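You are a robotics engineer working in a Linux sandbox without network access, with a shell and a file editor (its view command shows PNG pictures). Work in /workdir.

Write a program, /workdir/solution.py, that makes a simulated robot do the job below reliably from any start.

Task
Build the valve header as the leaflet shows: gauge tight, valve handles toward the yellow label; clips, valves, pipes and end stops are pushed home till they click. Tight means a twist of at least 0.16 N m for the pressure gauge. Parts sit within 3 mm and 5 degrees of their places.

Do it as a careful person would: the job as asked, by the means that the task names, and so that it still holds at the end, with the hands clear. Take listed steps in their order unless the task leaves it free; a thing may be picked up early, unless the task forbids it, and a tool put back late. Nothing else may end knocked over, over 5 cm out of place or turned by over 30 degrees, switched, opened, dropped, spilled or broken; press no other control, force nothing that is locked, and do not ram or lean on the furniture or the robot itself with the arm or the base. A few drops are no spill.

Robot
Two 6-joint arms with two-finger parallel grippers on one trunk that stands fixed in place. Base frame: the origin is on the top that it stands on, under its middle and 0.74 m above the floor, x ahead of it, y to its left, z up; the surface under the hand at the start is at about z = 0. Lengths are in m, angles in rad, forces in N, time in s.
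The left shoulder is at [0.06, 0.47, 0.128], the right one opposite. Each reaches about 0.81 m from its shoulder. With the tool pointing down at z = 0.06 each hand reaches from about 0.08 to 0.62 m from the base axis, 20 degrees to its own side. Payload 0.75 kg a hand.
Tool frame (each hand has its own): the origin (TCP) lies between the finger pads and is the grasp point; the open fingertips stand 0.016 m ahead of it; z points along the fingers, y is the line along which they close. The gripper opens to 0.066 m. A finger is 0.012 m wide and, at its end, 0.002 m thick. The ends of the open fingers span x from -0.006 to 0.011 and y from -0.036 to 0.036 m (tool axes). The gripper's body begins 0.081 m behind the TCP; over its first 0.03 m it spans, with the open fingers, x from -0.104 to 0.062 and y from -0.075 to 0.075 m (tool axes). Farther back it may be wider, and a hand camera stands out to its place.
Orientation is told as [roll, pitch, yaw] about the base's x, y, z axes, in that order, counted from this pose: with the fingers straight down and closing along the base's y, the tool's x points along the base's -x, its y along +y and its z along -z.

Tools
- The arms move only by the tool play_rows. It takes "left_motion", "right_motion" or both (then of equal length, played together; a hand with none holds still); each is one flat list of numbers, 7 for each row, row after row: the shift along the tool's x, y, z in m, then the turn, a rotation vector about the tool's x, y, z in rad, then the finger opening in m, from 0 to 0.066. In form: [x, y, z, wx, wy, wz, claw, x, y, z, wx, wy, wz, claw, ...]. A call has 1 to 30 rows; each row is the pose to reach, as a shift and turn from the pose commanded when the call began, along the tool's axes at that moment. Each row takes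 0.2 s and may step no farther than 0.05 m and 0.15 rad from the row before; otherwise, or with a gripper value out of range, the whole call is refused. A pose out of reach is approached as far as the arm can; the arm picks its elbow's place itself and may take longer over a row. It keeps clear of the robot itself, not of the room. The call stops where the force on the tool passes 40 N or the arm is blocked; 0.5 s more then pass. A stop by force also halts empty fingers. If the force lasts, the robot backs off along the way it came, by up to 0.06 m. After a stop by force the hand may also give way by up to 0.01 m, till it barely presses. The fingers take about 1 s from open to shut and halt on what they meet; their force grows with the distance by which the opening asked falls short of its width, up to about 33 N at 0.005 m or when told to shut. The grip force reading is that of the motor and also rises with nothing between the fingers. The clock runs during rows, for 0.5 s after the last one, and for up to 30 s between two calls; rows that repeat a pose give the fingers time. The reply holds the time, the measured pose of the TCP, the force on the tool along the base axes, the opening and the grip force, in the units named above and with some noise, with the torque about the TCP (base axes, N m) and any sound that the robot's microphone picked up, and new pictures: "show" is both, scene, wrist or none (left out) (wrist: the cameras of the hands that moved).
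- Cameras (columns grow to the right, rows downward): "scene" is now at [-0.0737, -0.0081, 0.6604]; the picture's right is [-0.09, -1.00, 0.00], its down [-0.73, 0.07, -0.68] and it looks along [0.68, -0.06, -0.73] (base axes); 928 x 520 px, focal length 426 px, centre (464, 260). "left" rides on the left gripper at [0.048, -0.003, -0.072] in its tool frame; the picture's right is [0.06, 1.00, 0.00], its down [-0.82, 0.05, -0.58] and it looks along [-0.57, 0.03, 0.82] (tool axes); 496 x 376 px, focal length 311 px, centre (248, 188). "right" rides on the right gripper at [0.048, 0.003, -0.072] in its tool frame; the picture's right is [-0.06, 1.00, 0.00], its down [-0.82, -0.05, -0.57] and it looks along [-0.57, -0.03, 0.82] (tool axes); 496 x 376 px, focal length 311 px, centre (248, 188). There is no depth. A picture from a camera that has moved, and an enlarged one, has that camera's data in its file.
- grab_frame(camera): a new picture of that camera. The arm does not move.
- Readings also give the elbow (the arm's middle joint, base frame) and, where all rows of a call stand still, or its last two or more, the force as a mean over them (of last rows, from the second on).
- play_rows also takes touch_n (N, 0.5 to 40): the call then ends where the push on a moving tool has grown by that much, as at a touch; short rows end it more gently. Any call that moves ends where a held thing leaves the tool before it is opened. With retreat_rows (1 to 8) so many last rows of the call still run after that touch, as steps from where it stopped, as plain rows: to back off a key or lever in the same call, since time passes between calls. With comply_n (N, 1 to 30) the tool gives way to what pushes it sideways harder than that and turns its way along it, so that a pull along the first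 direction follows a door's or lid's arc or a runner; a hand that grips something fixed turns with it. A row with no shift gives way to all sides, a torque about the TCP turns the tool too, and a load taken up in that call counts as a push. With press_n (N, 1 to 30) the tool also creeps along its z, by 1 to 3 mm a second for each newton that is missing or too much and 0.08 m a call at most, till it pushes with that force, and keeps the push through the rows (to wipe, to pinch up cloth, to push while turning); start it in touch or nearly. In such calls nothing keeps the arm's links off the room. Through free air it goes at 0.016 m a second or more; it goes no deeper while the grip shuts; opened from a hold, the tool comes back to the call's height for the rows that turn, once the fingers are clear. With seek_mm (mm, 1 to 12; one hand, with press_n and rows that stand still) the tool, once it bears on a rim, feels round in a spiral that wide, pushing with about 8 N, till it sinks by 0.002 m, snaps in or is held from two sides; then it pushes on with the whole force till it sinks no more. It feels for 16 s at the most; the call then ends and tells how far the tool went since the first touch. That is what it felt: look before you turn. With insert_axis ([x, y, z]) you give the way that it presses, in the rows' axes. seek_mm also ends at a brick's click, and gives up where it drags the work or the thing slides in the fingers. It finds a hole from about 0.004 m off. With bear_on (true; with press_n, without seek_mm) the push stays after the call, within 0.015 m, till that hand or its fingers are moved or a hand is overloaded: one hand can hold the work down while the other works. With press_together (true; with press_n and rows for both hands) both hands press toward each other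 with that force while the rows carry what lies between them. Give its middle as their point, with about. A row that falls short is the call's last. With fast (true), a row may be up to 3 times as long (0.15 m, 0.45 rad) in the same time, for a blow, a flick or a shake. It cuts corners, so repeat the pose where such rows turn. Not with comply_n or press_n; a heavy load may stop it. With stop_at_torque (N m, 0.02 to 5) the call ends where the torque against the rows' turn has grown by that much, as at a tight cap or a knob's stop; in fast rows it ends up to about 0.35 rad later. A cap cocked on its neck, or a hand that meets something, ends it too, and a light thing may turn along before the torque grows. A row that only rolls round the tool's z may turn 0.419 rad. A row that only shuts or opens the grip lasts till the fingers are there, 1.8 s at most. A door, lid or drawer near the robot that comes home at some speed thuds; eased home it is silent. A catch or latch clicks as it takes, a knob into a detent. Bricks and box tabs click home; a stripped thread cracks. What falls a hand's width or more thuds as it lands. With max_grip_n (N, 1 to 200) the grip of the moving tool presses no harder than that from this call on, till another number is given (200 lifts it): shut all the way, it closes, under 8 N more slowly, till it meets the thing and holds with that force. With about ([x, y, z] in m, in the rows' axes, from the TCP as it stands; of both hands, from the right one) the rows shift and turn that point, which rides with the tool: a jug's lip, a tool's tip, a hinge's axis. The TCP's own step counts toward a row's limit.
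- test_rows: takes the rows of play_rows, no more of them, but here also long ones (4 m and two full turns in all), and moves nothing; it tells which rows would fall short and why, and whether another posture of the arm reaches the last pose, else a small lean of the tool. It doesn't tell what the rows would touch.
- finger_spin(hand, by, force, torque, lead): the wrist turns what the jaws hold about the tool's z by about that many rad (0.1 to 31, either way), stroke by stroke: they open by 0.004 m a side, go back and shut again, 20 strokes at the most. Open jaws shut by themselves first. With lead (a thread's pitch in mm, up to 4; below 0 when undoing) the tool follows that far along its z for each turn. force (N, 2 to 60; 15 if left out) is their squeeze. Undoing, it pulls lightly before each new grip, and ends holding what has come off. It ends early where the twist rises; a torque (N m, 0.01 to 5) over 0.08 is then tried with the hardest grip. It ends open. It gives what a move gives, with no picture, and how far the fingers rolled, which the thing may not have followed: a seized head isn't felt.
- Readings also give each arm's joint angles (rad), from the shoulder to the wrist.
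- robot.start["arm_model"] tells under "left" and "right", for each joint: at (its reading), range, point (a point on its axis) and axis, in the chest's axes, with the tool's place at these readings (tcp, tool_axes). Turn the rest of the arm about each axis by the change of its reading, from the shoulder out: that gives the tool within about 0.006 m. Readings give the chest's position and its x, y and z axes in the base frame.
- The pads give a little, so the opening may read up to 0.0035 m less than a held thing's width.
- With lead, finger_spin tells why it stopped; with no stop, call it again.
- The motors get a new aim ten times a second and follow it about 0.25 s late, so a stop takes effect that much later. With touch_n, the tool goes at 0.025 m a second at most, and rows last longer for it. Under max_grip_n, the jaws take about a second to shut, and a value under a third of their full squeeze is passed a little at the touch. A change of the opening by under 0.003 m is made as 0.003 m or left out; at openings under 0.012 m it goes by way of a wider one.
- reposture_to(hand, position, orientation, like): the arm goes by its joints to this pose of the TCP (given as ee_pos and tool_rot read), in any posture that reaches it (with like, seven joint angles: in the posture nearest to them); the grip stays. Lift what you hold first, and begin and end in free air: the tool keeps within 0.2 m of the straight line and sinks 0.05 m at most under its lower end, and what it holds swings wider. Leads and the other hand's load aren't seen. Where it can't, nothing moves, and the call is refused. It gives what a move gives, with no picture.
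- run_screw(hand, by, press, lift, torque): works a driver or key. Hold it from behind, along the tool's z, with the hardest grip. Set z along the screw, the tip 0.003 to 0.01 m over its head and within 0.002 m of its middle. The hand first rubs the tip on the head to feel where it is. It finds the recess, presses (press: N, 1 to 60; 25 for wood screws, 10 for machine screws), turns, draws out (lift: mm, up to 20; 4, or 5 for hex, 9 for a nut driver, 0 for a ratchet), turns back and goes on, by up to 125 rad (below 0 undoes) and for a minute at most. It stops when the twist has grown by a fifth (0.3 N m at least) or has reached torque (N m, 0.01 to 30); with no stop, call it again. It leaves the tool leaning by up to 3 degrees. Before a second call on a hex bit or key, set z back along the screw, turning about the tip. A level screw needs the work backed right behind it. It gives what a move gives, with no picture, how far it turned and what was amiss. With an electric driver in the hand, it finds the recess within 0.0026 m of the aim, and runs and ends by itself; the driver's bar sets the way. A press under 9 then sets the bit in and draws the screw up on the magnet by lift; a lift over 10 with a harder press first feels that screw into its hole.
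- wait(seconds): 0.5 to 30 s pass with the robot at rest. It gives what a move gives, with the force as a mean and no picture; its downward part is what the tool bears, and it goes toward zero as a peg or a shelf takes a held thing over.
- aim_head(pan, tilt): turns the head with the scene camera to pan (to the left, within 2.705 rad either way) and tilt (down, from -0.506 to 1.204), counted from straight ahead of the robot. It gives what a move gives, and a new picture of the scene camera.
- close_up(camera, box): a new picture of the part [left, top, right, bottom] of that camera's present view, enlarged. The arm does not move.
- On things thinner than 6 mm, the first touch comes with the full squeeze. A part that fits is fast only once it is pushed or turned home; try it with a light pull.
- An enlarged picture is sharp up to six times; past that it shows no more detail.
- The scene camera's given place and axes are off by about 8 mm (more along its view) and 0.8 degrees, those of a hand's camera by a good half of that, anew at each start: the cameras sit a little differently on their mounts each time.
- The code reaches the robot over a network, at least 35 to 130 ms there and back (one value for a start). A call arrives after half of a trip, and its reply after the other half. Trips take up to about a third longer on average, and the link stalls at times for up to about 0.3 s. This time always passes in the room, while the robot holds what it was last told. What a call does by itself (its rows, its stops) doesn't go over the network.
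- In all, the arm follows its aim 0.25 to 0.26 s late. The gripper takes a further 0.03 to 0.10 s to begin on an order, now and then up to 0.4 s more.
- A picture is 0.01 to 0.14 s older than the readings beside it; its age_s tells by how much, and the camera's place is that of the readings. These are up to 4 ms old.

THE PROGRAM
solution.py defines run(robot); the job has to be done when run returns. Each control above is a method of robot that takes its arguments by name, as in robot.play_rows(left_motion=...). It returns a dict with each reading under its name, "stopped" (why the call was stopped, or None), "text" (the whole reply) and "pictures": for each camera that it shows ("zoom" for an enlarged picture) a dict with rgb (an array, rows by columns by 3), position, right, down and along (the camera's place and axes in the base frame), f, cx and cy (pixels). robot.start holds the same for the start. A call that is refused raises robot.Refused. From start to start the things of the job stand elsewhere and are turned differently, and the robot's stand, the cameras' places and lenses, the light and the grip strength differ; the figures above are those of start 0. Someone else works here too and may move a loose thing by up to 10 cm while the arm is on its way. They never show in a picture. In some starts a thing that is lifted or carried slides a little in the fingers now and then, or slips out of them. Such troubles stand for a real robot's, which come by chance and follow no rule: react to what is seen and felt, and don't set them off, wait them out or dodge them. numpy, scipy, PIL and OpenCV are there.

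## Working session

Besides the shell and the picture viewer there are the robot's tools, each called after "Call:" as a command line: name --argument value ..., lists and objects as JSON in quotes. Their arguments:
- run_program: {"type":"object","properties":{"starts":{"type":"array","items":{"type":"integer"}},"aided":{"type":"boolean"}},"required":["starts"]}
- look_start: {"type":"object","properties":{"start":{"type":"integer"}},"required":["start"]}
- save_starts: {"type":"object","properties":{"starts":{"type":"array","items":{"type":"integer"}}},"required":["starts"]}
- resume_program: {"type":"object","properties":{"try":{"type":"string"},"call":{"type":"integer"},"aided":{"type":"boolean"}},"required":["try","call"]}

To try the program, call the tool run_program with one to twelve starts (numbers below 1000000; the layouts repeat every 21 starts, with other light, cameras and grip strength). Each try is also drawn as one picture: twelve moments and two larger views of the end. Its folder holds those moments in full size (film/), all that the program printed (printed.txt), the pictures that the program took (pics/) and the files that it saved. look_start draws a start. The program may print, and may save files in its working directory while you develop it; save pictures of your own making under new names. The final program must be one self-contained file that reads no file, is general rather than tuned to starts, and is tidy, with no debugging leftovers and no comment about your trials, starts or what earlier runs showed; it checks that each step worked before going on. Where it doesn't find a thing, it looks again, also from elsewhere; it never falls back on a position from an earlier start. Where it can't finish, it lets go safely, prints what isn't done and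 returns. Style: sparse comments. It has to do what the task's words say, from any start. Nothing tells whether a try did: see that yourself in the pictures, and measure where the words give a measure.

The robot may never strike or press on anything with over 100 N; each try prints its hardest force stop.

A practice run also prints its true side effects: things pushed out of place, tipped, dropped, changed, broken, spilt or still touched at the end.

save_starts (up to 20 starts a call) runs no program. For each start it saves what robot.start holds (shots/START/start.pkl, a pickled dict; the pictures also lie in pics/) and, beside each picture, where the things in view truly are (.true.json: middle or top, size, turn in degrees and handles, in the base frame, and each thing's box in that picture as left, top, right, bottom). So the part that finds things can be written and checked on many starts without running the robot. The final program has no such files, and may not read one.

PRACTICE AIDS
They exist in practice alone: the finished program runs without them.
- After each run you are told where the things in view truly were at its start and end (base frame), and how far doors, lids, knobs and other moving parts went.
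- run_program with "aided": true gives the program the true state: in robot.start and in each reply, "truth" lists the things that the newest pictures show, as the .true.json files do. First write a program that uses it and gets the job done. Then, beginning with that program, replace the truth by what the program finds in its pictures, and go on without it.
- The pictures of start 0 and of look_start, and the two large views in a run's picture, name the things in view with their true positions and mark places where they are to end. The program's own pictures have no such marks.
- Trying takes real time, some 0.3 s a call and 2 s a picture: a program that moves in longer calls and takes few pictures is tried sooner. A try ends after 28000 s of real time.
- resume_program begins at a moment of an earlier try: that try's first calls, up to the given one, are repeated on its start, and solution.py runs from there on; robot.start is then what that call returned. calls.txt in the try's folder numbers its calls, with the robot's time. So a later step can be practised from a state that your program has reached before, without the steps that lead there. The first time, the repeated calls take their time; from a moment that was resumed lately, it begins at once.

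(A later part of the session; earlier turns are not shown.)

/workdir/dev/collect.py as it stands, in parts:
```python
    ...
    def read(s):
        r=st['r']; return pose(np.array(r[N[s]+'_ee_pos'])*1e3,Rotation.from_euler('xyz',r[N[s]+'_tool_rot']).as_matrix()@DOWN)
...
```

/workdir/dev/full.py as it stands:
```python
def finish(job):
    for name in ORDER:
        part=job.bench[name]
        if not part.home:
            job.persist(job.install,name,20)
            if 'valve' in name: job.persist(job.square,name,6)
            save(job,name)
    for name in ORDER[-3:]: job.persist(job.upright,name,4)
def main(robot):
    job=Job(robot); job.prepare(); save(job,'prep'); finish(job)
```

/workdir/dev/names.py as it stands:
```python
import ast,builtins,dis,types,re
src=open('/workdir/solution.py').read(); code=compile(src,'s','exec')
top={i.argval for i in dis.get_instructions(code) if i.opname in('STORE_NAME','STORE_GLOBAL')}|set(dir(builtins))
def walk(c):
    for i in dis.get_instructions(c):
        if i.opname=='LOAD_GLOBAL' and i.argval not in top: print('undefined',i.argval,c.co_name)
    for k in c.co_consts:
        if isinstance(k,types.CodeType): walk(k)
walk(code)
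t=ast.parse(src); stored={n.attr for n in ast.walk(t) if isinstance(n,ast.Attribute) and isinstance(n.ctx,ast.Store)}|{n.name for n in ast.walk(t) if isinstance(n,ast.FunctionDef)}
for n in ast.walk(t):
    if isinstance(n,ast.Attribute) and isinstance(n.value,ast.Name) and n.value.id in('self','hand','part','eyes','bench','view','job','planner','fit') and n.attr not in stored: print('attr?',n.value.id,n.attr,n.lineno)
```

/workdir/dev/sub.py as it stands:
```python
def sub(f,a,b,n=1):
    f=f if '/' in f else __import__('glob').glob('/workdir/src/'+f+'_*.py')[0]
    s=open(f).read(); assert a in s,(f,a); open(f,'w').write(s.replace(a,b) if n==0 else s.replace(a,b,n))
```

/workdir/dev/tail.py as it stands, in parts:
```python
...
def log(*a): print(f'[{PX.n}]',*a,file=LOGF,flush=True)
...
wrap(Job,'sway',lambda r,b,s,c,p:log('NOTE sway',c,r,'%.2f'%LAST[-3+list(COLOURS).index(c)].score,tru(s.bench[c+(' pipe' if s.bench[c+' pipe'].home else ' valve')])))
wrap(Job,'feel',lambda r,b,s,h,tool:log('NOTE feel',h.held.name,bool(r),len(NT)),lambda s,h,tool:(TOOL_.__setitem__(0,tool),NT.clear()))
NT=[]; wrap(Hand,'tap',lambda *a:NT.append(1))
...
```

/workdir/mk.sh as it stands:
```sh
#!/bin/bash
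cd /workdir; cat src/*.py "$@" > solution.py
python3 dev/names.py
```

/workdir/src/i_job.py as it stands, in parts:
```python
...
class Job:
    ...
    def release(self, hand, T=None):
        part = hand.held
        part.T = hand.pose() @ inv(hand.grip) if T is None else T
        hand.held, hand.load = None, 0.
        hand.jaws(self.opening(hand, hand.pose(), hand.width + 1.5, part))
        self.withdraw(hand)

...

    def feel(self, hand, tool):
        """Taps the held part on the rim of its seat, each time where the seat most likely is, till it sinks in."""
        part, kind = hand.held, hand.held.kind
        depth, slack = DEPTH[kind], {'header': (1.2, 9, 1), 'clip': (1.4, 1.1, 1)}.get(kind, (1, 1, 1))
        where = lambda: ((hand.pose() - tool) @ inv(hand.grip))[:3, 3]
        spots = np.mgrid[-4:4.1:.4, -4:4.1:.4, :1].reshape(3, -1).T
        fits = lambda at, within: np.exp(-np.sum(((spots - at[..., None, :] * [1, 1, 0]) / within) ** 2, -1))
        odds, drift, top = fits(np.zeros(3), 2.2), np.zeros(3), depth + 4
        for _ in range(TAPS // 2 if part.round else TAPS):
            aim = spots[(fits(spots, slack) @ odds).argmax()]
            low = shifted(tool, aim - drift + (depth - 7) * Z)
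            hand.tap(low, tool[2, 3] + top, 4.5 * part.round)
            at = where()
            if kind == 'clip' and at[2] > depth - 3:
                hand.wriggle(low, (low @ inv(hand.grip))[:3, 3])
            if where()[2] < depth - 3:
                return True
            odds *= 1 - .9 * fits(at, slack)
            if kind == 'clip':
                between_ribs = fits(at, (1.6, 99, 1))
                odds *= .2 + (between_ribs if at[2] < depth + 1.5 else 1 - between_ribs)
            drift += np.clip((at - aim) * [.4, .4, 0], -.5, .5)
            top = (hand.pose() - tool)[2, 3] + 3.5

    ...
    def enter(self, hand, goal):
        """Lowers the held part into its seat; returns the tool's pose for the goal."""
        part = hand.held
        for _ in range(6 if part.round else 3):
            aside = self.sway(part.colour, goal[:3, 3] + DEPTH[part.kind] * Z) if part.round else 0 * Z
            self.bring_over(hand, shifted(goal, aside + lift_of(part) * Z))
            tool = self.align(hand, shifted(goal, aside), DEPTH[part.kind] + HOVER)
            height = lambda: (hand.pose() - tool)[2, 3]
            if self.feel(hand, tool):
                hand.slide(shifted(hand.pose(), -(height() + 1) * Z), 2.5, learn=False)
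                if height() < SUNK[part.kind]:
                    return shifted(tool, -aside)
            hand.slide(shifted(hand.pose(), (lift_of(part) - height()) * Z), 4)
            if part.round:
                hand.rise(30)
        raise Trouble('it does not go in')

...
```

```bash
cd /workdir && python3 - <<'E'
exec(open('dev/sub.py').read())
sub('src/i_job.py','''    def feel(self, hand, tool):
        """Taps the held part on the rim of its seat, each time where the seat most likely is, till it sinks in."""
''','''    def feel(self, hand, tool, missed):
        """Taps the held part on the rim of its seat, each time where the seat most likely is, till it sinks in."""
''')
sub('src/i_job.py','''        odds, drift, top = fits(np.zeros(3), 2.2), np.zeros(3), depth + 4
''','''        odds, drift, top = fits(np.zeros(3), (3, 1.9, 1) if part.round else 2.2), np.zeros(3), depth + 4
        for at in missed:
            odds *= 1 - .5 * fits(at, 1.4 * np.array(slack))
''')
sub('src/i_job.py','''            odds *= 1 - .9 * fits(at, slack)
''','''            odds *= 1 - .9 * fits(at, slack)
            missed.append(at)
''')
sub('src/i_job.py','''        part = hand.held
        for _ in range(6 if part.round else 3):''','''        part, missed = hand.held, []
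        for _ in range(6 if part.round else 3):''')
sub('src/i_job.py','if self.feel(hand, tool):','if self.feel(hand, tool, missed):')
sub('dev/tail.py',"lambda r,b,s,h,tool:log('NOTE feel',h.held.name,bool(r),len(NT)),lambda s,h,tool:","lambda r,b,s,h,tool,m:log('NOTE feel',h.held.name,bool(r),len(NT)),lambda s,h,tool,m:")
E
sed -n 335,400p runs/053_start1060/log.txt | cut -c1-200; sed -n 140,175p runs/053_start71/log.txt | cut -c1-200
```

```text
[406]     slide [ 0.3 -0.7 -0.1][ 0.1 -0.2 -0.2] F [ 2.1  1.1 -0.6] load 0.0
[412]   locate left 0.45 n330 [ 1.4 -0.1 -0.6][ 0.1 -0.2  0.1]
[413] NOTE facing blue valve 1.6 0.46 0.12 true[431.  82. 105.] 92.0 0
[413] SAVED blue valve 413 true[431.  82. 105.] 92.0 0 t=748 real=933 robot=747
[413] plan white valve right w 37.3 firm True cost 15.0 z [  0.1   0.3 -10. ] at [ 550.4 -255.8   26.2] False 5s
[417]   locate right 0.30 n27 [ 1.   0.3 -0.5][-0.1 -0.1  0.1]
[418]   spot white valve [0.3 3.  0.1][-1.3 -0.3 -2. ]
[418]   ends white valve 0.47 0.37 lead 0.17 [7.9 6.1 0.1]
[419]     slide [-1.6 -1.1  2.8][-0.2  0.2  0.1] F [-3.6 -1.8 -0.6] load 0.0
[420]   locate right 0.31 n24 [ 2.   0.3 -0.7][ 0.  -0.4 -0. ]
[421]   spot white valve [0.3 0.2 0.5][-0.7 -0.2 -0. ]
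[421]   ends white valve 0.41 0.31 lead 0.27 [7.9 6.1 0.3]
[422]     slide [ 0.3 -1.   0.1][-0.1 -0.  -0.4] F [0.6 0.  0.2] load 0.0
[423]     jaws 0 -> 36.3 33.1
[424]     slide [ 0.9  0.3 -4.4][0.1 0.  0.4] F [13.8  6.9  0.3] load 0.4
[425]   grip 0.32 w36.3 [ 1.2 -0.8 -0.2][-0.1  0.   0.3] true[ 563. -250.   48.] 127.0 90
[425]  put False [ 518.1 -329.    12. ] z [ -0.  -0. -10.] 4s
[426]    ! play_rows stopped in row 15 (right hand): the held thing left the tool; the commanded pose is now the measured one []
[426] PRINT white valve: stopped in row 15 (right hand): the held thing left the tool; the commanded pose is now the measured one
[427]     jaws 12.0 -> 11.9 0.1
[428]     slide [-1.6 -1.2 -0.4][-0.1  0.2  0.2] F [-8.2 -2.8 -3.3] load 0.0
[433]   ends white valve 0.44 0.39 lead 0.05 [ 9.9 -1.7  0.2]
[433]   inspect white valve 1 None (array([ 534.3, -327. ,   13.2]), array([ 9.9, -1.7,  0.2]))
[433] plan white valve right w 24.0 firm False cost 16.3 z [-1.6  4.8 -8.6] at [ 534.3 -327.    13.2] False 5s
[435]   locate right 0.11 n12 [ 1.  -0.1 -0.6][-0.1 -0.1  0.1]
[436]   spot white valve [0.3 2.4 0.7][-0.5  1.5 -0.3]
[436]   ends white valve 0.48 0.37 lead 0.16 [ 9.8 -1.8 -0. ]
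[437]     slide [-1.8 -0.1  1.2][-0.1 -0.   0.1] F [-14.5  -1.1  -1.2] load 0.0
[438]   locate right 0.00 n16 [ 1.  -0.  -0.7][-0.  -0.1  0.1]
[439]   spot white valve [ 0.9  1.3 -2.1][11.4 -4.  -0.7]
[439]   ends white valve 0.53 0.43 lead 0.26 [ 9.8 -1.8  0.2]
[440]     slide [ 1.9 -5.3  4.6][ 0.2 -0.2 -0.5] F [ 7.5 -1.6  3.9] load 0.0
[441]     slide [ 1.7 -5.4  4.5][ 0.3 -0.5 -0.5] F [ 5.  -3.   4.8] load 0.0
[441] PRINT white valve: the fingers do not get round the white valve
[442]     jaws 42.7 -> 41.9 0.1
[443]     slide [-2.3  3.5 -5.1][-0.1  0.6  0.2] F [-1.2 -0.3 -1.9] load 0.0
[446] plan white valve right w 62.0 firm False cost 25.3 z [  0.2  -0.  -10. ] at [ 535.3 -324.    12.4] False 35s
[448]   locate right 0.45 n106 [ 2.5 -2.3 -1.3][-0.3 -0.5  0.3]
[449]   spot white valve [ 0.4 -3.2  1.9][-10.6   3.6   0.5]
[449]   ends white valve 0.51 0.36 lead 0.40 [ 9.8 -1.8 -0.1]
[450]     slide [ 2.1  1.7 -0.8][ 0.3 -0.3  0. ] F [9.  3.6 0.4] load 0.0
[451]   locate right 0.11 n19 [ 0.2 -0.7 -0.4][-0.  -0.1 -0. ]
[452]   spot white valve [-0.3  0.5  0.6][-0.9 -0.  -0.1]
[452]   ends white valve 0.44 0.33 lead 0.50 [ 9.8 -1.8 -0.1]
[453]     slide [ 2.5  5.4 19.3][ 0.6 -1.5  0.3] F [-2.3  1.  16.7] load 0.0
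[454]     slide [ 2.5  5.4 19.4][ 0.7 -1.7  0.3] F [-2.8  0.9 19.1] load 0.0
[454] PRINT white valve: the fingers do not get round the white valve
[455]     jaws 78.0 -> 66.0 1.2
[456]     slide [-0.6 -1.4 -5.9][-0.1  0.4  0.1] F [7.8 3.  0.6] load 0.0
[459] plan white valve right w 24.0 firm False cost 18.9 z [-1.8  4.8 -8.6] at [ 535.4 -326.3   13.8] False 11s
[461]   locate right 0.13 n13 [ 0.2 -1.  -0.6][-0.2  0.2  0. ]
[462]   spot white valve [-1.1  0.8 -2. ][ 9.6 -2.5  0.6]
[462]   ends white valve 0.54 0.42 lead 0.62 [ 9.9 -1.7  0. ]
[463]     slide [-2.1  0.8 -1.8][-0.2  0.1 -0.1] F [ 0.8  0.4 -0.9] load 0.0
[464]   locate right 0.10 n25 [ 1.  -0.1 -0.5][-0.1 -0.1  0.1]
[465]   spot white valve [-0.2 -1.1  1.7][-12.3   2.6   0.9]
[465]   ends white valve 0.44 0.37 lead 0.69 [ 9.9 -1.5 -0.1]
[466]     slide [1.2 0.3 1.3][ 0.1 -0.2  0. ] F [ 4.3 -0.6  0.7] load 0.0
[467]     jaws 0 -> 23.1 33.1
[468]     slide [-1.2 -0.5 -6. ][-0.3  0.5 -0. ] F [16.9  2.6 -1.6] load 0.4
[469]     slide [-1.3  0.2 -1. ][-0.1  0.1 -0.1] F [15.   1.6 -0.7] load 0.4
[470]   grip 0.37 w23.1 [ 1.8 -0.6 -0.1][-0.3  0.  -0.7] true[ 545. -317.   42.] -98.0 90
[470]  put False [ 522. -360.    0.] z [-1.5  9.5 -2.6] 4s
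[472]   grip 0.33 w23.1 [0.  0.3 0. ][-0.2 -0.   0.3] true[ 528. -359.   58.] -87.0 0
[473]   locate right 0.29 n184 [ 0.4  0.  -0.3][-0.1  0.  -0.3]
[474]     slide [ 0.1 -1.3 -0.6][ 0.2 -0.2 -0.2] F [-3.5  0.1 -0.8] load 0.4
[148]     tap [0. 0.] -> [-0.8  0.6  2.1] F [-2.2 -2.8 -2.4]
[148] NOTE feel second clip True 1
[149]     slide [0.2 0.4 2.1][ 0.3 -0.2  0.2] F [8.1 7.4 2.7] load 0.1
[150]     bear 7.0 [-0.4 -0.3  0. ][-0.   0.1 -0.1] F [ 5.8  6.1 12.3] 
[151]     bear 14.379310344827587 [-0.1 -0.1 -0.1][ 0.1 -0.1 -0. ] F [ 0.5  1.1 20.1] 
[152]    ! play_rows  ['heard: snap']
[152]     bear 21.20689655172414 [ 0.4  0.3 -0.7][ 0.1 -0.  -0. ] F [-1.1 -0.7 29. ] snap
[153]     bear 0 [-1.  -0.6 -0.1][-0.   0.1 -0.1] F [-5.4 -4.4 -7.1] snap
[154]     jaws 58.3 -> 58.8 0.1
[155]     slide [-1.4 -0.1  1.7][0.  0.  0.1] F [-4.  -4.5 -3.7] load 0.0
[158] SAVED second clip 158 true[424. -76.  68.] -90.0 0 t=263 real=368 robot=253
[158] plan gauge left w 50.0 firm True cost 6.1 z [ 3.9  4.2 -8.2] at [626.8 332.9  26.8] False 0s
[160]   locate left 0.30 n38 [-0.2 -0.2 -1.2][ 0.1 -0.1 -0.1]
[161]   spot gauge [ 0.7  0.8 -2.5][-0.5 -0.1  1.9]
[162]     slide [ 0.4 -0.1  0.7][-0.  -0.2  0.2] F [-7.9  5.1 -0.8] load 0.0
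[163]   locate left 0.10 n9 [-0.1 -0.2 -0.9][ 0.  -0.1 -0. ]
[164]   spot gauge [ 0.5 -0.4 -0.4][-0.2  0.2 -1. ]
[165]     slide [ 2.  -5.3  9.6][ 0.  -1.1 -0.9] F [-5.5  1.7  6.8] load 0.0
[166]     slide [ 2.7 -1.4  8.5][-0.3 -0.7  0. ] F [-7.4  2.3  6.8] load 0.0
[166] PRINT gauge: the fingers do not get round the gauge
[167]     jaws 73.80000000000001 -> 65.9 0.1
[168]     slide [ 0.5  0.7 -8. ][0.  0.6 0.1] F [ 8.2 -4.9 -0.3] load 0.0
[171] plan gauge left w 50.0 firm True cost 7.9 z [ 3.8  4.2 -8.2] at [628.4 332.8  24.3] False 1s
[173]   locate left 0.27 n31 [-0.  -0.6 -0.9][-0.  -0.1 -0. ]
[174]   spot gauge [0.  0.  0.2][ 0.5 -0.1  0.8]
[175]     slide [ 2.2 -1.4 -1.2][-0.2 -0.1  0. ] F [ 5.5 -1.6 -1.8] load 0.0
[176]   locate left 0.12 n8 [-0.3 -0.3 -1.1][ 0.1 -0.   0.1]
[177]   spot gauge [ 1.8 -1.7  0. ][-0.1  0.  -3.4]
[178]     slide [-0.6 -2.6  2.2][-0.1 -0.5 -0.2] F [-2.2  1.5 -0.8] load 0.0
[179]     slide [ 0.4 -2.8  1.2][ 0.1  0.  -0.3] F [ 7.7 -4.5  0.4] load 0.0
[180]     jaws 0 -> 48.8 32.8
[181]     slide [-3.1  1.4 -4.3][0.2 0.7 0.1] F [-3.5  1.4 -3.9] load 0.7
[182]   grip 0.55 w48.8 [ 1.1 -0.5 -0.4][ 0.5 -0.  -0.5] true[628. 338.  42.] -41.0 90
[182]  put True [426.3 132.9  76. ] z [ 8.3  0.1 -5.6] 0s
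[185]   grip 0.44 w48.8 [ 0.  -0.2 -0. ][ 0.2 -0.  -0.2] true[424. 136. 133.] 89.0 2
[186]   locate left 0.34 n45 [ 0.1 -0.8  0. ][ 0.2  0.1 -0.5]
```

```bash
cd /workdir && ./mk.sh dev/tail.py dev/full.py
```

```text
(no output)
```

Call:
run_program --starts '[1061,1057,1059,1041,100,101,102,103,104,105,106,108]' --aided true

```text
start 1061: the program ran to its end; ended at 1441 s after 551 calls; force stops 0; side effects: none; picture: runs/057_start1061/film.png
truly, at the start (base frame, m): brass header middle [0.575, 0.041, 0.039], turned 90.0 degrees; saddle clip middle [0.628, -0.052, 0.024], turned -66.0 degrees; saddle clip middle [0.621, 0.339, 0.024], turned -77.0 degrees; pressure gauge middle [0.538, 0.333, 0.025], turned 28.0 degrees; red push-fit valve middle [0.602, -0.174, 0.024], turned 118.0 degrees; white push-fit valve middle [0.48, -0.161, 0.024], turned 126.0 degrees; blue push-fit valve middle [0.328, -0.076, 0.024], turned -155.0 degrees; red pipe length middle [0.52, 0.285, 0.057], turned 90.0 degrees; white pipe length middle [0.445, 0.285, 0.057], turned 90.0 degrees; blue pipe length middle [0.37, 0.285, 0.057], turned 90.0 degrees; red end stop middle [0.611, -0.265, 0.025], turned 134.0 degrees; white end stop middle [0.512, 0.412, 0.011], turned -117.0 degrees; blue end stop middle [0.301, -0.275, 0.011], turned 138.0 degrees; leaflet middle [0.172, 0.04, 0.133], turned 90.0 degrees; header mount middle [0.425, 0.05, 0.042], turned 90.0 degrees; valve header board middle [0.485, 0.05, 0.016], turned 90.0 degrees
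truly, at the end (base frame, m): brass header middle [0.425, 0.04, 0.066], turned 90.0 degrees; saddle clip middle [0.628, -0.052, 0.024], turned -66.0 degrees; saddle clip middle [0.425, 0.175, 0.068], turned -91.0 degrees; pressure gauge middle [0.538, 0.333, 0.025], turned 28.0 degrees; red push-fit valve middle [0.602, -0.174, 0.024], turned 118.0 degrees; white push-fit valve middle [0.48, -0.161, 0.024], turned 126.0 degrees; blue push-fit valve middle [0.328, -0.076, 0.024], turned -155.0 degrees; red pipe length middle [0.52, 0.285, 0.057], turned 90.0 degrees; white pipe length middle [0.445, 0.285, 0.057], turned 90.0 degrees; blue pipe length middle [0.37, 0.285, 0.057], turned 90.0 degrees; red end stop middle [0.611, -0.265, 0.025], turned 134.0 degrees; white end stop middle [0.512, 0.412, 0.011], turned -117.0 degrees; blue end stop middle [0.301, -0.275, 0.011], turned 138.0 degrees; scrap tray middle [0.3, 0.495, 0.013], turned 90.0 degrees; header mount middle [0.425, 0.05, 0.042], turned 90.0 degrees; valve header board middle [0.485, 0.05, 0.016], turned 90.0 degrees

start 1057: the program ran to its end; ended at 1529 s after 645 calls; force stops 0; side effects: none; picture: runs/057_start1057/film.png
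truly, at the start (base frame, m): brass header middle [0.575, 0.041, 0.039], turned 90.0 degrees; saddle clip middle [0.631, 0.023, 0.024], turned -148.0 degrees; saddle clip middle [0.542, 0.342, 0.024], turned -68.0 degrees; pressure gauge middle [0.6, 0.36, 0.049], turned 90.0 degrees; red push-fit valve middle [0.522, -0.081, 0.024], turned 134.0 degrees; white push-fit valve middle [0.462, -0.255, 0.024], turned -157.0 degrees; blue push-fit valve middle [0.329, -0.136, 0.024], turned -170.0 degrees; red pipe length middle [0.52, 0.285, 0.057], turned 90.0 degrees; white pipe length middle [0.445, 0.285, 0.057], turned 90.0 degrees; blue pipe length middle [0.37, 0.285, 0.057], turned 90.0 degrees; red end stop middle [0.368, -0.379, 0.012], turned 167.0 degrees; white end stop middle [0.47, 0.389, 0.025], turned -104.0 degrees; blue end stop middle [0.344, -0.357, 0.011], turned -168.0 degrees; leaflet middle [0.19, 0.029, 0.133], turned 89.0 degrees; header mount middle [0.425, 0.05, 0.042], turned 90.0 degrees; valve header board middle [0.485, 0.05, 0.016], turned 90.0 degrees
truly, at the end (base frame, m): brass header middle [0.424, 0.041, 0.066], turned 90.0 degrees; saddle clip middle [0.425, 0.175, 0.068], turned 90.0 degrees; saddle clip middle [0.424, -0.075, 0.068], turned -90.0 degrees; pressure gauge middle [0.425, 0.136, 0.107], turned -90.0 degrees; red push-fit valve middle [0.431, -0.028, 0.105], turned 90.0 degrees; white push-fit valve middle [0.431, 0.027, 0.105], turned 91.0 degrees; blue push-fit valve middle [0.431, 0.082, 0.105], turned 91.0 degrees; red pipe length middle [0.424, -0.028, 0.16], turned 134.0 degrees; white pipe length middle [0.424, 0.027, 0.16], turned 150.0 degrees; blue pipe length middle [0.423, 0.082, 0.16], turned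 -146.0 degrees; red end stop middle [0.424, -0.028, 0.198], turned 148.0 degrees; white end stop middle [0.425, 0.026, 0.198], turned -179.0 degrees; blue end stop middle [0.423, 0.082, 0.198], turned -152.0 degrees; scrap tray middle [0.3, 0.495, 0.013], turned 90.0 degrees

start 1059: the program ran to its end; ended at 2053 s after 876 calls; force stops 0; side effects: none; picture: runs/057_start1059/film.png
truly, at the start (base frame, m): brass header middle [0.575, 0.041, 0.039], turned 90.0 degrees; saddle clip middle [0.629, -0.025, 0.024], turned 75.0 degrees; saddle clip middle [0.52, 0.179, 0.024], turned -150.0 degrees; pressure gauge middle [0.57, 0.3, 0.025], turned 107.0 degrees; red push-fit valve middle [0.621, -0.248, 0.024], turned -136.0 degrees; white push-fit valve middle [0.466, -0.235, 0.024], turned -63.0 degrees; blue push-fit valve middle [0.364, -0.211, 0.024], turned 75.0 degrees; red pipe length middle [0.52, 0.285, 0.057], turned 90.0 degrees; white pipe length middle [0.445, 0.285, 0.057], turned 90.0 degrees; blue pipe length middle [0.37, 0.285, 0.057], turned 90.0 degrees; red end stop middle [0.677, -0.085, 0.011], turned 165.0 degrees; white end stop middle [0.497, 0.422, 0.011], turned -18.0 degrees; blue end stop middle [0.487, -0.314, 0.011], turned -172.0 degrees; header mount middle [0.425, 0.05, 0.042], turned 90.0 degrees; leaflet middle [0.175, 0.009, 0.133], turned 89.0 degrees; valve header board middle [0.485, 0.05, 0.016], turned 90.0 degrees
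truly, at the end (base frame, m): brass header middle [0.425, 0.042, 0.066], turned 90.0 degrees; saddle clip middle [0.425, -0.075, 0.068], turned -90.0 degrees; saddle clip middle [0.427, 0.175, 0.068], turned -90.0 degrees; pressure gauge middle [0.426, 0.137, 0.107], turned 89.0 degrees; red push-fit valve middle [0.432, -0.027, 0.105], turned 90.0 degrees; white push-fit valve middle [0.432, 0.028, 0.105], turned 90.0 degrees; blue push-fit valve middle [0.433, 0.083, 0.105], turned 91.0 degrees; red pipe length middle [0.425, -0.027, 0.16], turned 119.0 degrees; white pipe length middle [0.425, 0.028, 0.16], turned 150.0 degrees; blue pipe length middle [0.426, 0.084, 0.16], turned -164.0 degrees; red end stop middle [0.677, -0.085, 0.011], turned 165.0 degrees; white end stop middle [0.497, 0.422, 0.011], turned -18.0 degrees; blue end stop middle [0.487, -0.314, 0.011], turned -172.0 degrees; scrap tray middle [0.3, 0.495, 0.013], turned 90.0 degrees

start 1041: the program ran to its end; ended at 1509 s after 664 calls; force stops 0; side effects: none; picture: runs/057_start1041/film.png
truly, at the start (base frame, m): brass header middle [0.615, -0.001, 0.039], turned -97.0 degrees; saddle clip middle [0.621, -0.244, 0.024], turned -169.0 degrees; saddle clip middle [0.6, 0.19, 0.024], turned 90.0 degrees; pressure gauge middle [0.635, 0.252, 0.025], turned -42.0 degrees; red push-fit valve middle [0.515, -0.311, 0.025], turned 82.0 degrees; white push-fit valve middle [0.515, -0.242, 0.024], turned -119.0 degrees; blue push-fit valve middle [0.344, -0.251, 0.024], turned -155.0 degrees; red pipe length middle [0.52, 0.185, 0.057], turned 90.0 degrees; white pipe length middle [0.445, 0.185, 0.057], turned 90.0 degrees; blue pipe length middle [0.37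, 0.185, 0.057], turned 90.0 degrees; red end stop middle [0.671, -0.313, 0.011], turned -117.0 degrees; white end stop middle [0.526, 0.237, 0.025], turned 19.0 degrees; blue end stop middle [0.539, -0.374, 0.025], turned -83.0 degrees; leaflet middle [0.187, -0.023, 0.133], turned 87.0 degrees; header mount middle [0.425, -0.05, 0.042], turned 90.0 degrees; valve header board middle [0.485, -0.05, 0.016], turned 90.0 degrees
truly, at the end (base frame, m): brass header middle [0.425, -0.058, 0.066], turned 90.0 degrees; saddle clip middle [0.425, -0.174, 0.068], turned -90.0 degrees; saddle clip middle [0.426, 0.076, 0.068], turned 90.0 degrees; pressure gauge middle [0.425, 0.037, 0.107], turned 86.0 degrees; red push-fit valve middle [0.432, -0.127, 0.105], turned 89.0 degrees; white push-fit valve middle [0.432, -0.071, 0.105], turned 90.0 degrees; blue push-fit valve middle [0.432, -0.017, 0.105], turned 91.0 degrees; red pipe length middle [0.425, -0.126, 0.16], turned 150.0 degrees; white pipe length middle [0.425, -0.071, 0.16], turned 136.0 degrees; blue pipe length middle [0.425, -0.018, 0.16], turned 165.0 degrees; red end stop middle [0.425, -0.126, 0.198], turned -90.0 degrees; white end stop middle [0.425, -0.071, 0.198], turned 19.0 degrees; blue end stop middle [0.424, -0.018, 0.198], turned -35.0 degrees; scrap tray middle [0.3, 0.395, 0.013], turned 90.0 degrees

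start 100: the program ran to its end; ended at 1649 s after 722 calls; force stops 1, the hardest at 40 N; side effects: none; picture: runs/057_start100/film.png
truly, at the start (base frame, m): brass header middle [0.575, 0.041, 0.039], turned 90.0 degrees; saddle clip middle [0.561, -0.244, 0.024], turned 123.0 degrees; saddle clip middle [0.573, 0.271, 0.024], turned -101.0 degrees; pressure gauge middle [0.599, 0.326, 0.025], turned 47.0 degrees; red push-fit valve middle [0.512, -0.07, 0.024], turned 152.0 degrees; white push-fit valve middle [0.428, -0.222, 0.024], turned -83.0 degrees; blue push-fit valve middle [0.309, -0.02, 0.02], turned 149.0 degrees; red pipe length middle [0.52, 0.285, 0.057], turned 90.0 degrees; white pipe length middle [0.445, 0.285, 0.057], turned 90.0 degrees; blue pipe length middle [0.37, 0.285, 0.057], turned 90.0 degrees; red end stop middle [0.642, -0.13, 0.025], turned -180.0 degrees; white end stop middle [0.468, 0.45, 0.011], turned 112.0 degrees; blue end stop middle [0.338, -0.275, 0.025], turned -53.0 degrees; leaflet middle [0.168, -0.048, 0.133], turned 88.0 degrees; header mount middle [0.425, 0.05, 0.042], turned 90.0 degrees; valve header board middle [0.485, 0.05, 0.016], turned 90.0 degrees
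truly, at the end (base frame, m): brass header middle [0.425, 0.042, 0.066], turned 91.0 degrees; saddle clip middle [0.427, -0.074, 0.068], turned -89.0 degrees; saddle clip middle [0.424, 0.176, 0.068], turned -89.0 degrees; pressure gauge middle [0.424, 0.137, 0.107], turned 89.0 degrees; red push-fit valve middle [0.433, -0.027, 0.105], turned 92.0 degrees; white push-fit valve middle [0.432, 0.028, 0.105], turned 91.0 degrees; blue push-fit valve middle [0.432, 0.083, 0.105], turned 90.0 degrees; red pipe length middle [0.426, -0.027, 0.16], turned 119.0 degrees; white pipe length middle [0.425, 0.028, 0.16], turned 151.0 degrees; blue pipe length middle [0.425, 0.083, 0.16], turned -166.0 degrees; red end stop middle [0.426, -0.027, 0.198], turned -150.0 degrees; white end stop middle [0.425, 0.028, 0.198], turned 40.0 degrees; blue end stop middle [0.425, 0.083, 0.198], turned -146.0 degrees; scrap tray middle [0.3, 0.495, 0.013], turned 90.0 degrees

start 101: the program ran to its end; ended at 1498 s after 656 calls; force stops 0; side effects: none; picture: runs/057_start101/film.png
truly, at the start (base frame, m): brass header middle [0.61, 0.007, 0.039], turned -84.0 degrees; saddle clip middle [0.606, -0.32, 0.024], turned -69.0 degrees; saddle clip middle [0.628, 0.236, 0.024], turned 1.0 degrees; pressure gauge middle [0.533, 0.24, 0.025], turned -169.0 degrees; red push-fit valve middle [0.45, -0.344, 0.024], turned 69.0 degrees; white push-fit valve middle [0.635, -0.26, 0.024], turned 42.0 degrees; blue push-fit valve middle [0.33, -0.219, 0.024], turned 86.0 degrees; red pipe length middle [0.52, 0.185, 0.057], turned 90.0 degrees; white pipe length middle [0.445, 0.185, 0.057], turned 90.0 degrees; blue pipe length middle [0.37, 0.185, 0.057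], turned 90.0 degrees; red end stop middle [0.683, -0.218, 0.011], turned 80.0 degrees; white end stop middle [0.417, 0.254, 0.025], turned -84.0 degrees; blue end stop middle [0.607, -0.39, 0.025], turned 72.0 degrees; header mount middle [0.425, -0.05, 0.042], turned 90.0 degrees; leaflet middle [0.181, -0.056, 0.133], turned 92.0 degrees; valve header board middle [0.485, -0.05, 0.016], turned 90.0 degrees
truly, at the end (base frame, m): brass header middle [0.425, -0.059, 0.066], turned 90.0 degrees; saddle clip middle [0.425, -0.174, 0.068], turned -90.0 degrees; saddle clip middle [0.425, 0.076, 0.068], turned -90.0 degrees; pressure gauge middle [0.425, 0.036, 0.107], turned 90.0 degrees; red push-fit valve middle [0.432, -0.128, 0.105], turned 90.0 degrees; white push-fit valve middle [0.432, -0.073, 0.105], turned 90.0 degrees; blue push-fit valve middle [0.432, -0.018, 0.105], turned 90.0 degrees; red pipe length middle [0.425, -0.128, 0.16], turned 150.0 degrees; white pipe length middle [0.424, -0.073, 0.16], turned 134.0 degrees; blue pipe length middle [0.425, -0.018, 0.16], turned 150.0 degrees; red end stop middle [0.425, -0.128, 0.198], turned 80.0 degrees; white end stop middle [0.424, -0.073, 0.198], turned -175.0 degrees; blue end stop middle [0.425, -0.018, 0.198], turned 102.0 degrees; scrap tray middle [0.3, 0.395, 0.013], turned 90.0 degrees

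start 102: the program did not end by itself; ended at 20 s after 12 calls; force stops 0; side effects: none; picture: runs/057_start102/film.png
truly, at the start (base frame, m): brass header middle [0.596, 0.012, 0.039], turned 73.0 degrees; saddle clip middle [0.609, -0.209, 0.024], turned 58.0 degrees; saddle clip middle [0.629, 0.241, 0.024], turned 136.0 degrees; pressure gauge middle [0.6, 0.31, 0.049], turned 90.0 degrees; red push-fit valve middle [0.543, -0.291, 0.024], turned -110.0 degrees; white push-fit valve middle [0.456, -0.279, 0.024], turned 65.0 degrees; blue push-fit valve middle [0.311, -0.254, 0.021], turned -139.0 degrees; red pipe length middle [0.52, 0.235, 0.057], turned 90.0 degrees; white pipe length middle [0.445, 0.235, 0.057], turned 90.0 degrees; blue pipe length middle [0.37, 0.235, 0.057], turned 90.0 degrees; red end stop middle [0.664, -0.291, 0.011], turned -161.0 degrees; white end stop middle [0.47, 0.341, 0.025], turned -102.0 degrees; blue end stop middle [0.534, -0.37, 0.011], turned -20.0 degrees; leaflet middle [0.178, 0.072, 0.133], turned 94.0 degrees; header mount middle [0.425, 0.0, 0.042], turned 90.0 degrees; valve header board middle [0.485, 0.0, 0.016], turned 90.0 degrees
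truly, at the end (base frame, m): brass header middle [0.596, 0.012, 0.039], turned 73.0 degrees; saddle clip middle [0.609, -0.209, 0.024], turned 58.0 degrees; saddle clip middle [0.629, 0.241, 0.024], turned 136.0 degrees; pressure gauge middle [0.6, 0.31, 0.049], turned 90.0 degrees; red push-fit valve middle [0.543, -0.291, 0.024], turned -110.0 degrees; white push-fit valve middle [0.456, -0.279, 0.024], turned 65.0 degrees; blue push-fit valve middle [0.311, -0.254, 0.021], turned -139.0 degrees; red pipe length middle [0.52, 0.235, 0.057], turned 90.0 degrees; white pipe length middle [0.445, 0.235, 0.057], turned 90.0 degrees; blue pipe length middle [0.37, 0.235, 0.057], turned 90.0 degrees; red end stop middle [0.664, -0.291, 0.011], turned -161.0 degrees; white end stop middle [0.47, 0.341, 0.025], turned -102.0 degrees; blue end stop middle [0.534, -0.37, 0.011], turned -20.0 degrees; scrap tray middle [0.3, 0.445, 0.013], turned 90.0 degrees

start 103: the program did not end by itself; ended at 48 s after 17 calls; force stops 0; side effects: none; picture: runs/057_start103/film.png
truly, at the start (base frame, m): brass header middle [0.578, 0.078, 0.039], turned 115.0 degrees; saddle clip middle [0.629, -0.175, 0.024], turned -150.0 degrees; saddle clip middle [0.53, 0.346, 0.024], turned 85.0 degrees; pressure gauge middle [0.609, 0.339, 0.025], turned -17.0 degrees; red push-fit valve middle [0.566, -0.236, 0.024], turned 39.0 degrees; white push-fit valve middle [0.568, -0.131, 0.024], turned -136.0 degrees; blue push-fit valve middle [0.388, -0.225, 0.024], turned -106.0 degrees; red pipe length middle [0.52, 0.285, 0.057], turned 90.0 degrees; white pipe length middle [0.445, 0.285, 0.057], turned 90.0 degrees; blue pipe length middle [0.37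, 0.285, 0.057], turned 90.0 degrees; red end stop middle [0.403, -0.319, 0.011], turned 165.0 degrees; white end stop middle [0.508, 0.393, 0.025], turned -62.0 degrees; blue end stop middle [0.31, -0.307, 0.012], turned 137.0 degrees; leaflet middle [0.181, 0.102, 0.133], turned 95.0 degrees; header mount middle [0.425, 0.05, 0.042], turned 90.0 degrees; valve header board middle [0.485, 0.05, 0.016], turned 90.0 degrees
truly, at the end (base frame, m): brass header middle [0.578, 0.078, 0.039], turned 115.0 degrees; saddle clip middle [0.629, -0.175, 0.024], turned -150.0 degrees; saddle clip middle [0.53, 0.346, 0.024], turned 85.0 degrees; pressure gauge middle [0.609, 0.339, 0.025], turned -17.0 degrees; red push-fit valve middle [0.566, -0.236, 0.024], turned 39.0 degrees; white push-fit valve middle [0.568, -0.131, 0.024], turned -136.0 degrees; blue push-fit valve middle [0.388, -0.225, 0.024], turned -106.0 degrees; red pipe length middle [0.52, 0.285, 0.057], turned 90.0 degrees; white pipe length middle [0.445, 0.285, 0.057], turned 90.0 degrees; blue pipe length middle [0.37, 0.285, 0.057], turned 90.0 degrees; red end stop middle [0.403, -0.319, 0.011], turned 165.0 degrees; white end stop middle [0.508, 0.393, 0.025], turned -62.0 degrees; blue end stop middle [0.31, -0.307, 0.012], turned 137.0 degrees; leaflet middle [0.181, 0.102, 0.133], turned 95.0 degrees; header mount middle [0.425, 0.05, 0.042], turned 90.0 degrees; valve header board middle [0.485, 0.05, 0.016], turned 90.0 degrees

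start 104: the program ran to its end; ended at 1628 s after 677 calls; force stops 0; side effects: none; picture: runs/057_start104/film.png
truly, at the start (base frame, m): brass header middle [0.566, 0.094, 0.039], turned -85.0 degrees; saddle clip middle [0.558, -0.142, 0.024], turned -71.0 degrees; saddle clip middle [0.607, 0.312, 0.024], turned -72.0 degrees; pressure gauge middle [0.537, 0.349, 0.025], turned -168.0 degrees; red push-fit valve middle [0.59, -0.241, 0.024], turned 162.0 degrees; white push-fit valve middle [0.43, -0.237, 0.024], turned 163.0 degrees; blue push-fit valve middle [0.31, -0.113, 0.02], turned 139.0 degrees; red pipe length middle [0.52, 0.285, 0.057], turned 90.0 degrees; white pipe length middle [0.445, 0.285, 0.057], turned 90.0 degrees; blue pipe length middle [0.37, 0.285, 0.057], turned 90.0 degrees; red end stop middle [0.394, -0.327, 0.011], turned 56.0 degrees; white end stop middle [0.423, 0.454, 0.011], turned 65.0 degrees; blue end stop middle [0.529, -0.354, 0.011], turned 103.0 degrees; header mount middle [0.425, 0.05, 0.042], turned 90.0 degrees; leaflet middle [0.167, 0.099, 0.133], turned 87.0 degrees; valve header board middle [0.485, 0.05, 0.016], turned 90.0 degrees
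truly, at the end (base frame, m): brass header middle [0.425, 0.042, 0.066], turned 90.0 degrees; saddle clip middle [0.425, -0.074, 0.068], turned -90.0 degrees; saddle clip middle [0.425, 0.176, 0.068], turned -90.0 degrees; pressure gauge middle [0.424, 0.137, 0.107], turned 90.0 degrees; red push-fit valve middle [0.432, -0.027, 0.105], turned 90.0 degrees; white push-fit valve middle [0.432, 0.029, 0.105], turned 90.0 degrees; blue push-fit valve middle [0.431, 0.083, 0.105], turned 91.0 degrees; red pipe length middle [0.424, -0.027, 0.16], turned 135.0 degrees; white pipe length middle [0.424, 0.029, 0.16], turned 145.0 degrees; blue pipe length middle [0.424, 0.083, 0.16], turned -180.0 degrees; red end stop middle [0.424, -0.027, 0.198], turned 162.0 degrees; white end stop middle [0.424, 0.029, 0.198], turned 115.0 degrees; blue end stop middle [0.424, 0.083, 0.198], turned 11.0 degrees; scrap tray middle [0.3, 0.495, 0.013], turned 90.0 degrees

start 105: the program ran to its end; ended at 1382 s after 615 calls; force stops 0; side effects: none; picture: runs/057_start105/film.png
truly, at the start (base frame, m): brass header middle [0.575, 0.041, 0.039], turned 90.0 degrees; saddle clip middle [0.558, -0.192, 0.024], turned -107.0 degrees; saddle clip middle [0.611, 0.258, 0.024], turned -19.0 degrees; pressure gauge middle [0.6, 0.36, 0.049], turned 90.0 degrees; red push-fit valve middle [0.599, -0.235, 0.024], turned 164.0 degrees; white push-fit valve middle [0.632, -0.054, 0.024], turned 69.0 degrees; blue push-fit valve middle [0.293, -0.196, 0.01], turned 173.0 degrees; red pipe length middle [0.52, 0.285, 0.057], turned 90.0 degrees; white pipe length middle [0.445, 0.285, 0.057], turned 90.0 degrees; blue pipe length middle [0.37, 0.285, 0.057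], turned 90.0 degrees; red end stop middle [0.478, -0.335, 0.011], turned 102.0 degrees; white end stop middle [0.522, 0.369, 0.025], turned 15.0 degrees; blue end stop middle [0.482, -0.27, 0.025], turned -21.0 degrees; leaflet middle [0.168, -0.022, 0.133], turned 92.0 degrees; header mount middle [0.425, 0.05, 0.042], turned 90.0 degrees; valve header board middle [0.485, 0.05, 0.016], turned 90.0 degrees
truly, at the end (base frame, m): brass header middle [0.426, 0.038, 0.066], turned 90.0 degrees; saddle clip middle [0.426, -0.078, 0.068], turned -90.0 degrees; saddle clip middle [0.621, 0.257, 0.024], turned -17.0 degrees; pressure gauge middle [0.602, 0.358, 0.049], turned 90.0 degrees; red push-fit valve middle [0.6, -0.237, 0.024], turned 164.0 degrees; white push-fit valve middle [0.634, -0.056, 0.024], turned 68.0 degrees; blue push-fit valve middle [0.293, -0.196, 0.01], turned 173.0 degrees; red pipe length middle [0.522, 0.283, 0.057], turned 90.0 degrees; white pipe length middle [0.447, 0.283, 0.057], turned 90.0 degrees; blue pipe length middle [0.372, 0.283, 0.057], turned 90.0 degrees; red end stop middle [0.478, -0.335, 0.011], turned 102.0 degrees; white end stop middle [0.524, 0.367, 0.025], turned 15.0 degrees; blue end stop middle [0.483, -0.272, 0.025], turned -22.0 degrees; valve header board middle [0.486, 0.048, 0.016], turned 90.0 degrees; header mount middle [0.426, 0.047, 0.042], turned 90.0 degrees; scrap tray middle [0.3, 0.495, 0.013], turned 90.0 degrees

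start 106: the program ran to its end; ended at 2188 s after 1000 calls; force stops 0; side effects: none; picture: runs/057_start106/film.png
truly, at the start (base frame, m): brass header middle [0.598, -0.046, 0.037], turned -62.0 degrees; saddle clip middle [0.577, -0.353, 0.024], turned -30.0 degrees; saddle clip middle [0.592, 0.163, 0.024], turned -121.0 degrees; pressure gauge middle [0.608, 0.233, 0.025], turned -43.0 degrees; red push-fit valve middle [0.545, -0.236, 0.024], turned -165.0 degrees; white push-fit valve middle [0.508, -0.343, 0.024], turned 70.0 degrees; blue push-fit valve middle [0.312, -0.276, 0.021], turned -145.0 degrees; red pipe length middle [0.52, 0.185, 0.057], turned 90.0 degrees; white pipe length middle [0.445, 0.185, 0.057], turned 90.0 degrees; blue pipe length middle [0.37, 0.185, 0.057], turned 90.0 degrees; red end stop middle [0.458, -0.373, 0.025], turned -87.0 degrees; white end stop middle [0.485, 0.283, 0.025], turned 134.0 degrees; blue end stop middle [0.435, -0.433, 0.011], turned 125.0 degrees; leaflet middle [0.199, -0.009, 0.133], turned 92.0 degrees; header mount middle [0.425, -0.05, 0.042], turned 90.0 degrees; valve header board middle [0.485, -0.05, 0.016], turned 90.0 degrees
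truly, at the end (base frame, m): brass header middle [0.424, -0.058, 0.066], turned 90.0 degrees; saddle clip middle [0.424, -0.174, 0.068], turned -90.0 degrees; saddle clip middle [0.424, 0.076, 0.068], turned -90.0 degrees; pressure gauge middle [0.424, 0.037, 0.107], turned 79.0 degrees; red push-fit valve middle [0.431, -0.127, 0.105], turned 89.0 degrees; white push-fit valve middle [0.431, -0.072, 0.105], turned 90.0 degrees; blue push-fit valve middle [0.431, -0.017, 0.105], turned 90.0 degrees; red pipe length middle [0.424, -0.127, 0.16], turned 151.0 degrees; white pipe length middle [0.423, -0.071, 0.16], turned -1.0 degrees; blue pipe length middle [0.424, -0.017, 0.16], turned 149.0 degrees; red end stop middle [0.423, -0.127, 0.198], turned -29.0 degrees; white end stop middle [0.423, -0.071, 0.198], turned 178.0 degrees; blue end stop middle [0.423, -0.016, 0.198], turned -164.0 degrees; scrap tray middle [0.3, 0.395, 0.013], turned 90.0 degrees

start 108: the program did not end by itself; ended at 20 s after 11 calls; force stops 0; side effects: none; picture: runs/057_start108/film.png
truly, at the start (base frame, m): brass header middle [0.602, -0.031, 0.039], turned -97.0 degrees; saddle clip middle [0.505, -0.343, 0.024], turned 177.0 degrees; saddle clip middle [0.552, 0.254, 0.024], turned 165.0 degrees; pressure gauge middle [0.58, 0.166, 0.025], turned -101.0 degrees; red push-fit valve middle [0.462, -0.308, 0.024], turned -64.0 degrees; white push-fit valve middle [0.594, -0.325, 0.024], turned 47.0 degrees; blue push-fit valve middle [0.306, -0.13, 0.019], turned 148.0 degrees; red pipe length middle [0.52, 0.185, 0.057], turned 90.0 degrees; white pipe length middle [0.445, 0.185, 0.057], turned 90.0 degrees; blue pipe length middle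 [0.37, 0.185, 0.057], turned 90.0 degrees; red end stop middle [0.395, -0.444, 0.011], turned 89.0 degrees; white end stop middle [0.528, 0.355, 0.011], turned -92.0 degrees; blue end stop middle [0.665, -0.264, 0.012], turned 93.0 degrees; leaflet middle [0.176, -0.058, 0.133], turned 87.0 degrees; header mount middle [0.425, -0.05, 0.042], turned 90.0 degrees; valve header board middle [0.485, -0.05, 0.016], turned 90.0 degrees
truly, at the end (base frame, m): brass header middle [0.602, -0.031, 0.039], turned -97.0 degrees; saddle clip middle [0.505, -0.343, 0.024], turned 177.0 degrees; saddle clip middle [0.552, 0.254, 0.024], turned 165.0 degrees; pressure gauge middle [0.58, 0.166, 0.025], turned -101.0 degrees; red push-fit valve middle [0.462, -0.308, 0.024], turned -64.0 degrees; white push-fit valve middle [0.594, -0.325, 0.024], turned 47.0 degrees; blue push-fit valve middle [0.306, -0.13, 0.019], turned 148.0 degrees; red pipe length middle [0.52, 0.185, 0.057], turned 90.0 degrees; white pipe length middle [0.445, 0.185, 0.057], turned 90.0 degrees; blue pipe length middle [0.37, 0.185, 0.057], turned 90.0 degrees; red end stop middle [0.395, -0.444, 0.011], turned 89.0 degrees; white end stop middle [0.528, 0.355, 0.011], turned -92.0 degrees; blue end stop middle [0.665, -0.264, 0.012], turned 93.0 degrees; scrap tray middle [0.3, 0.395, 0.013], turned 90.0 degrees
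```

```bash
cd /workdir; dev/F 057; cat dev/fin.py
```

```text
== 057_start100 [722] END t=1646 real=3063 robot=2415
[450]    ! play_rows stopped in row 12 (right hand): the held thing left the tool; the commanded pose is now the measured one []
[450] PRINT red valve: stopped in row 12 (right hand): the held thing left the tool; the commanded pose is now the measured one
taps: he1 fc7 sc3 ga2 bv1 wv1 rv3 rp1 wp1 bp1 rs1 ws1 bs1 
== 057_start101 [656] END t=1496 real=2718 robot=2002
taps: he1 fc3 sc1 ga1 bv1 wv1 rv1 rp1 wp3 bp1 rs1 ws1 bs1 
== 057_start102 
taps: 
== 057_start103 
taps: 
== 057_start104 [677] END t=1625 real=2817 robot=1982
taps: he1 he1 fc1 sc1 ga2 bv1 wv1 rv1 rp1 wp1 bp1 rs1 ws1 bs1 
== 057_start1041 [664] END t=1506 real=2701 robot=1972
[563] PRINT red stop: the red stop is not to be seen
taps: he1 fc1 sc2 ga1 bv1 wv2 rv1 rp1 wp1 bp1 rs1 ws1 bs1 
== 057_start105 [615] END t=1381 real=3045 robot=2620
[269] PRINT header: the grip on the header missed
[284] PRINT header: the grip on the header missed
[299] PRINT header: the grip on the header missed
[424] NOTE feel second clip False 9
[455] NOTE feel second clip False 9
[486] NOTE feel second clip False 9
[487] PRINT second clip: it does not go in
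[499] PRINT second clip: the second clip does not lie as thought
[546] NOTE feel second clip False 9
[577] NOTE feel second clip False 9
[602] NOTE feel second clip False 9
[603] PRINT second clip: it does not go in
[615] PRINT second clip: the second clip does not lie as thought
[615] DONE
taps: he1 he9! he9! he4 he3 he1 he1 he1 fc1 sc9! sc9! sc9! sc9! sc9! sc9! 
== 057_start1057 [645] END t=1526 real=2750 robot=2002
taps: he2 fc2 sc2 ga1 bv1 wv2 rv1 rp1 wp1 bp1 rs3 ws1 bs2 
== 057_start1059 [876] END t=2052 real=3006 robot=2409
[324]    ! play_rows stopped in row 6 (right hand): the held thing left the tool; the commanded pose is now the measured one []
[324] PRINT blue valve: it slipped out of the fingers
[643] PRINT red stop: the red stop is not to be found
[666] PRINT red stop: the red stop is not to be found
[689] PRINT red stop: the red stop is not to be found
[712] PRINT red stop: the red stop is not to be found
[735] PRINT red stop: the red stop is not to be found
[759] PRINT red stop: the red stop is not to be found
[783] PRINT red stop: the red stop is not to be found
[806] PRINT red stop: the red stop is not to be found
[830] PRINT red stop: the red stop is not to be found
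[853] PRINT red stop: the red stop is not to be found
[876] PRINT red stop: the red stop is not to be found
[876] DONE
taps: he1 fc3 sc1 ga3 bv1 wv1 rv1 rp2 wp1 bp1 
== 057_start106 [1000] END t=2185 real=3939 robot=3218
[804] PRINT white pipe: the white pipe is not to be seen
[811] PRINT white pipe: the white pipe is not to be seen
[818] PRINT white pipe: the white pipe is not to be seen
[825] PRINT white pipe: the white pipe is not to be seen
taps: he1 fc1 sc1 ga1 bv2 wv1 rv1 rp1 wp1 bp1 rs1 ws1 bs1 
== 057_start1061 [551] END t=1440 real=2248 robot=1280
[171] PRINT second clip: the second clip is not to be found
[196] PRINT second clip: the second clip is not to be seen
[230] PRINT second clip: the second clip is not to be seen
[265] PRINT second clip: the second clip is not to be seen
[304] PRINT second clip: the second clip is not to be seen
[322] PRINT second clip: the second clip is not to be seen
[339] PRINT second clip: the second clip is not to be seen
[358] PRINT second clip: the second clip is not to be seen
[385] PRINT second clip: the second clip is not to be seen
[428] PRINT second clip: the second clip is not to be found
[470] PRINT second clip: the second clip is not to be seen
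[516] PRINT second clip: the second clip is not to be seen
[551] PRINT second clip: the second clip does not lie as thought
[551] DONE
taps: he2 fc1 
== 057_start108 
taps: 
exec(open('/workdir/dev/rep.py').read())
for run in sorted(os.path.basename(d) for r in sys.argv[1:] for d in glob.glob(f'/workdir/runs/{r}*')):
    th={}
    for e in episodes(run):
        for t in things(e): th[t['name'],np.sign(t['centre'][1]-.01) if 'clip' in t['name'] and t['centre'][2]>.06 else 0]=t
    H=np.array(th['brass header',0]['centre'])*1e3
    print(run,'H',H,'valve yaws',[t['yaw'] for (n,_),t in th.items() if 'push-fit' in n],'tilts',[t['tilt'] for (n,_),t in th.items() if 'push-fit' in n],'gauge',[(t['yaw'],t['centre'][2]) for (n,_),t in th.items() if 'gauge' in n])
```

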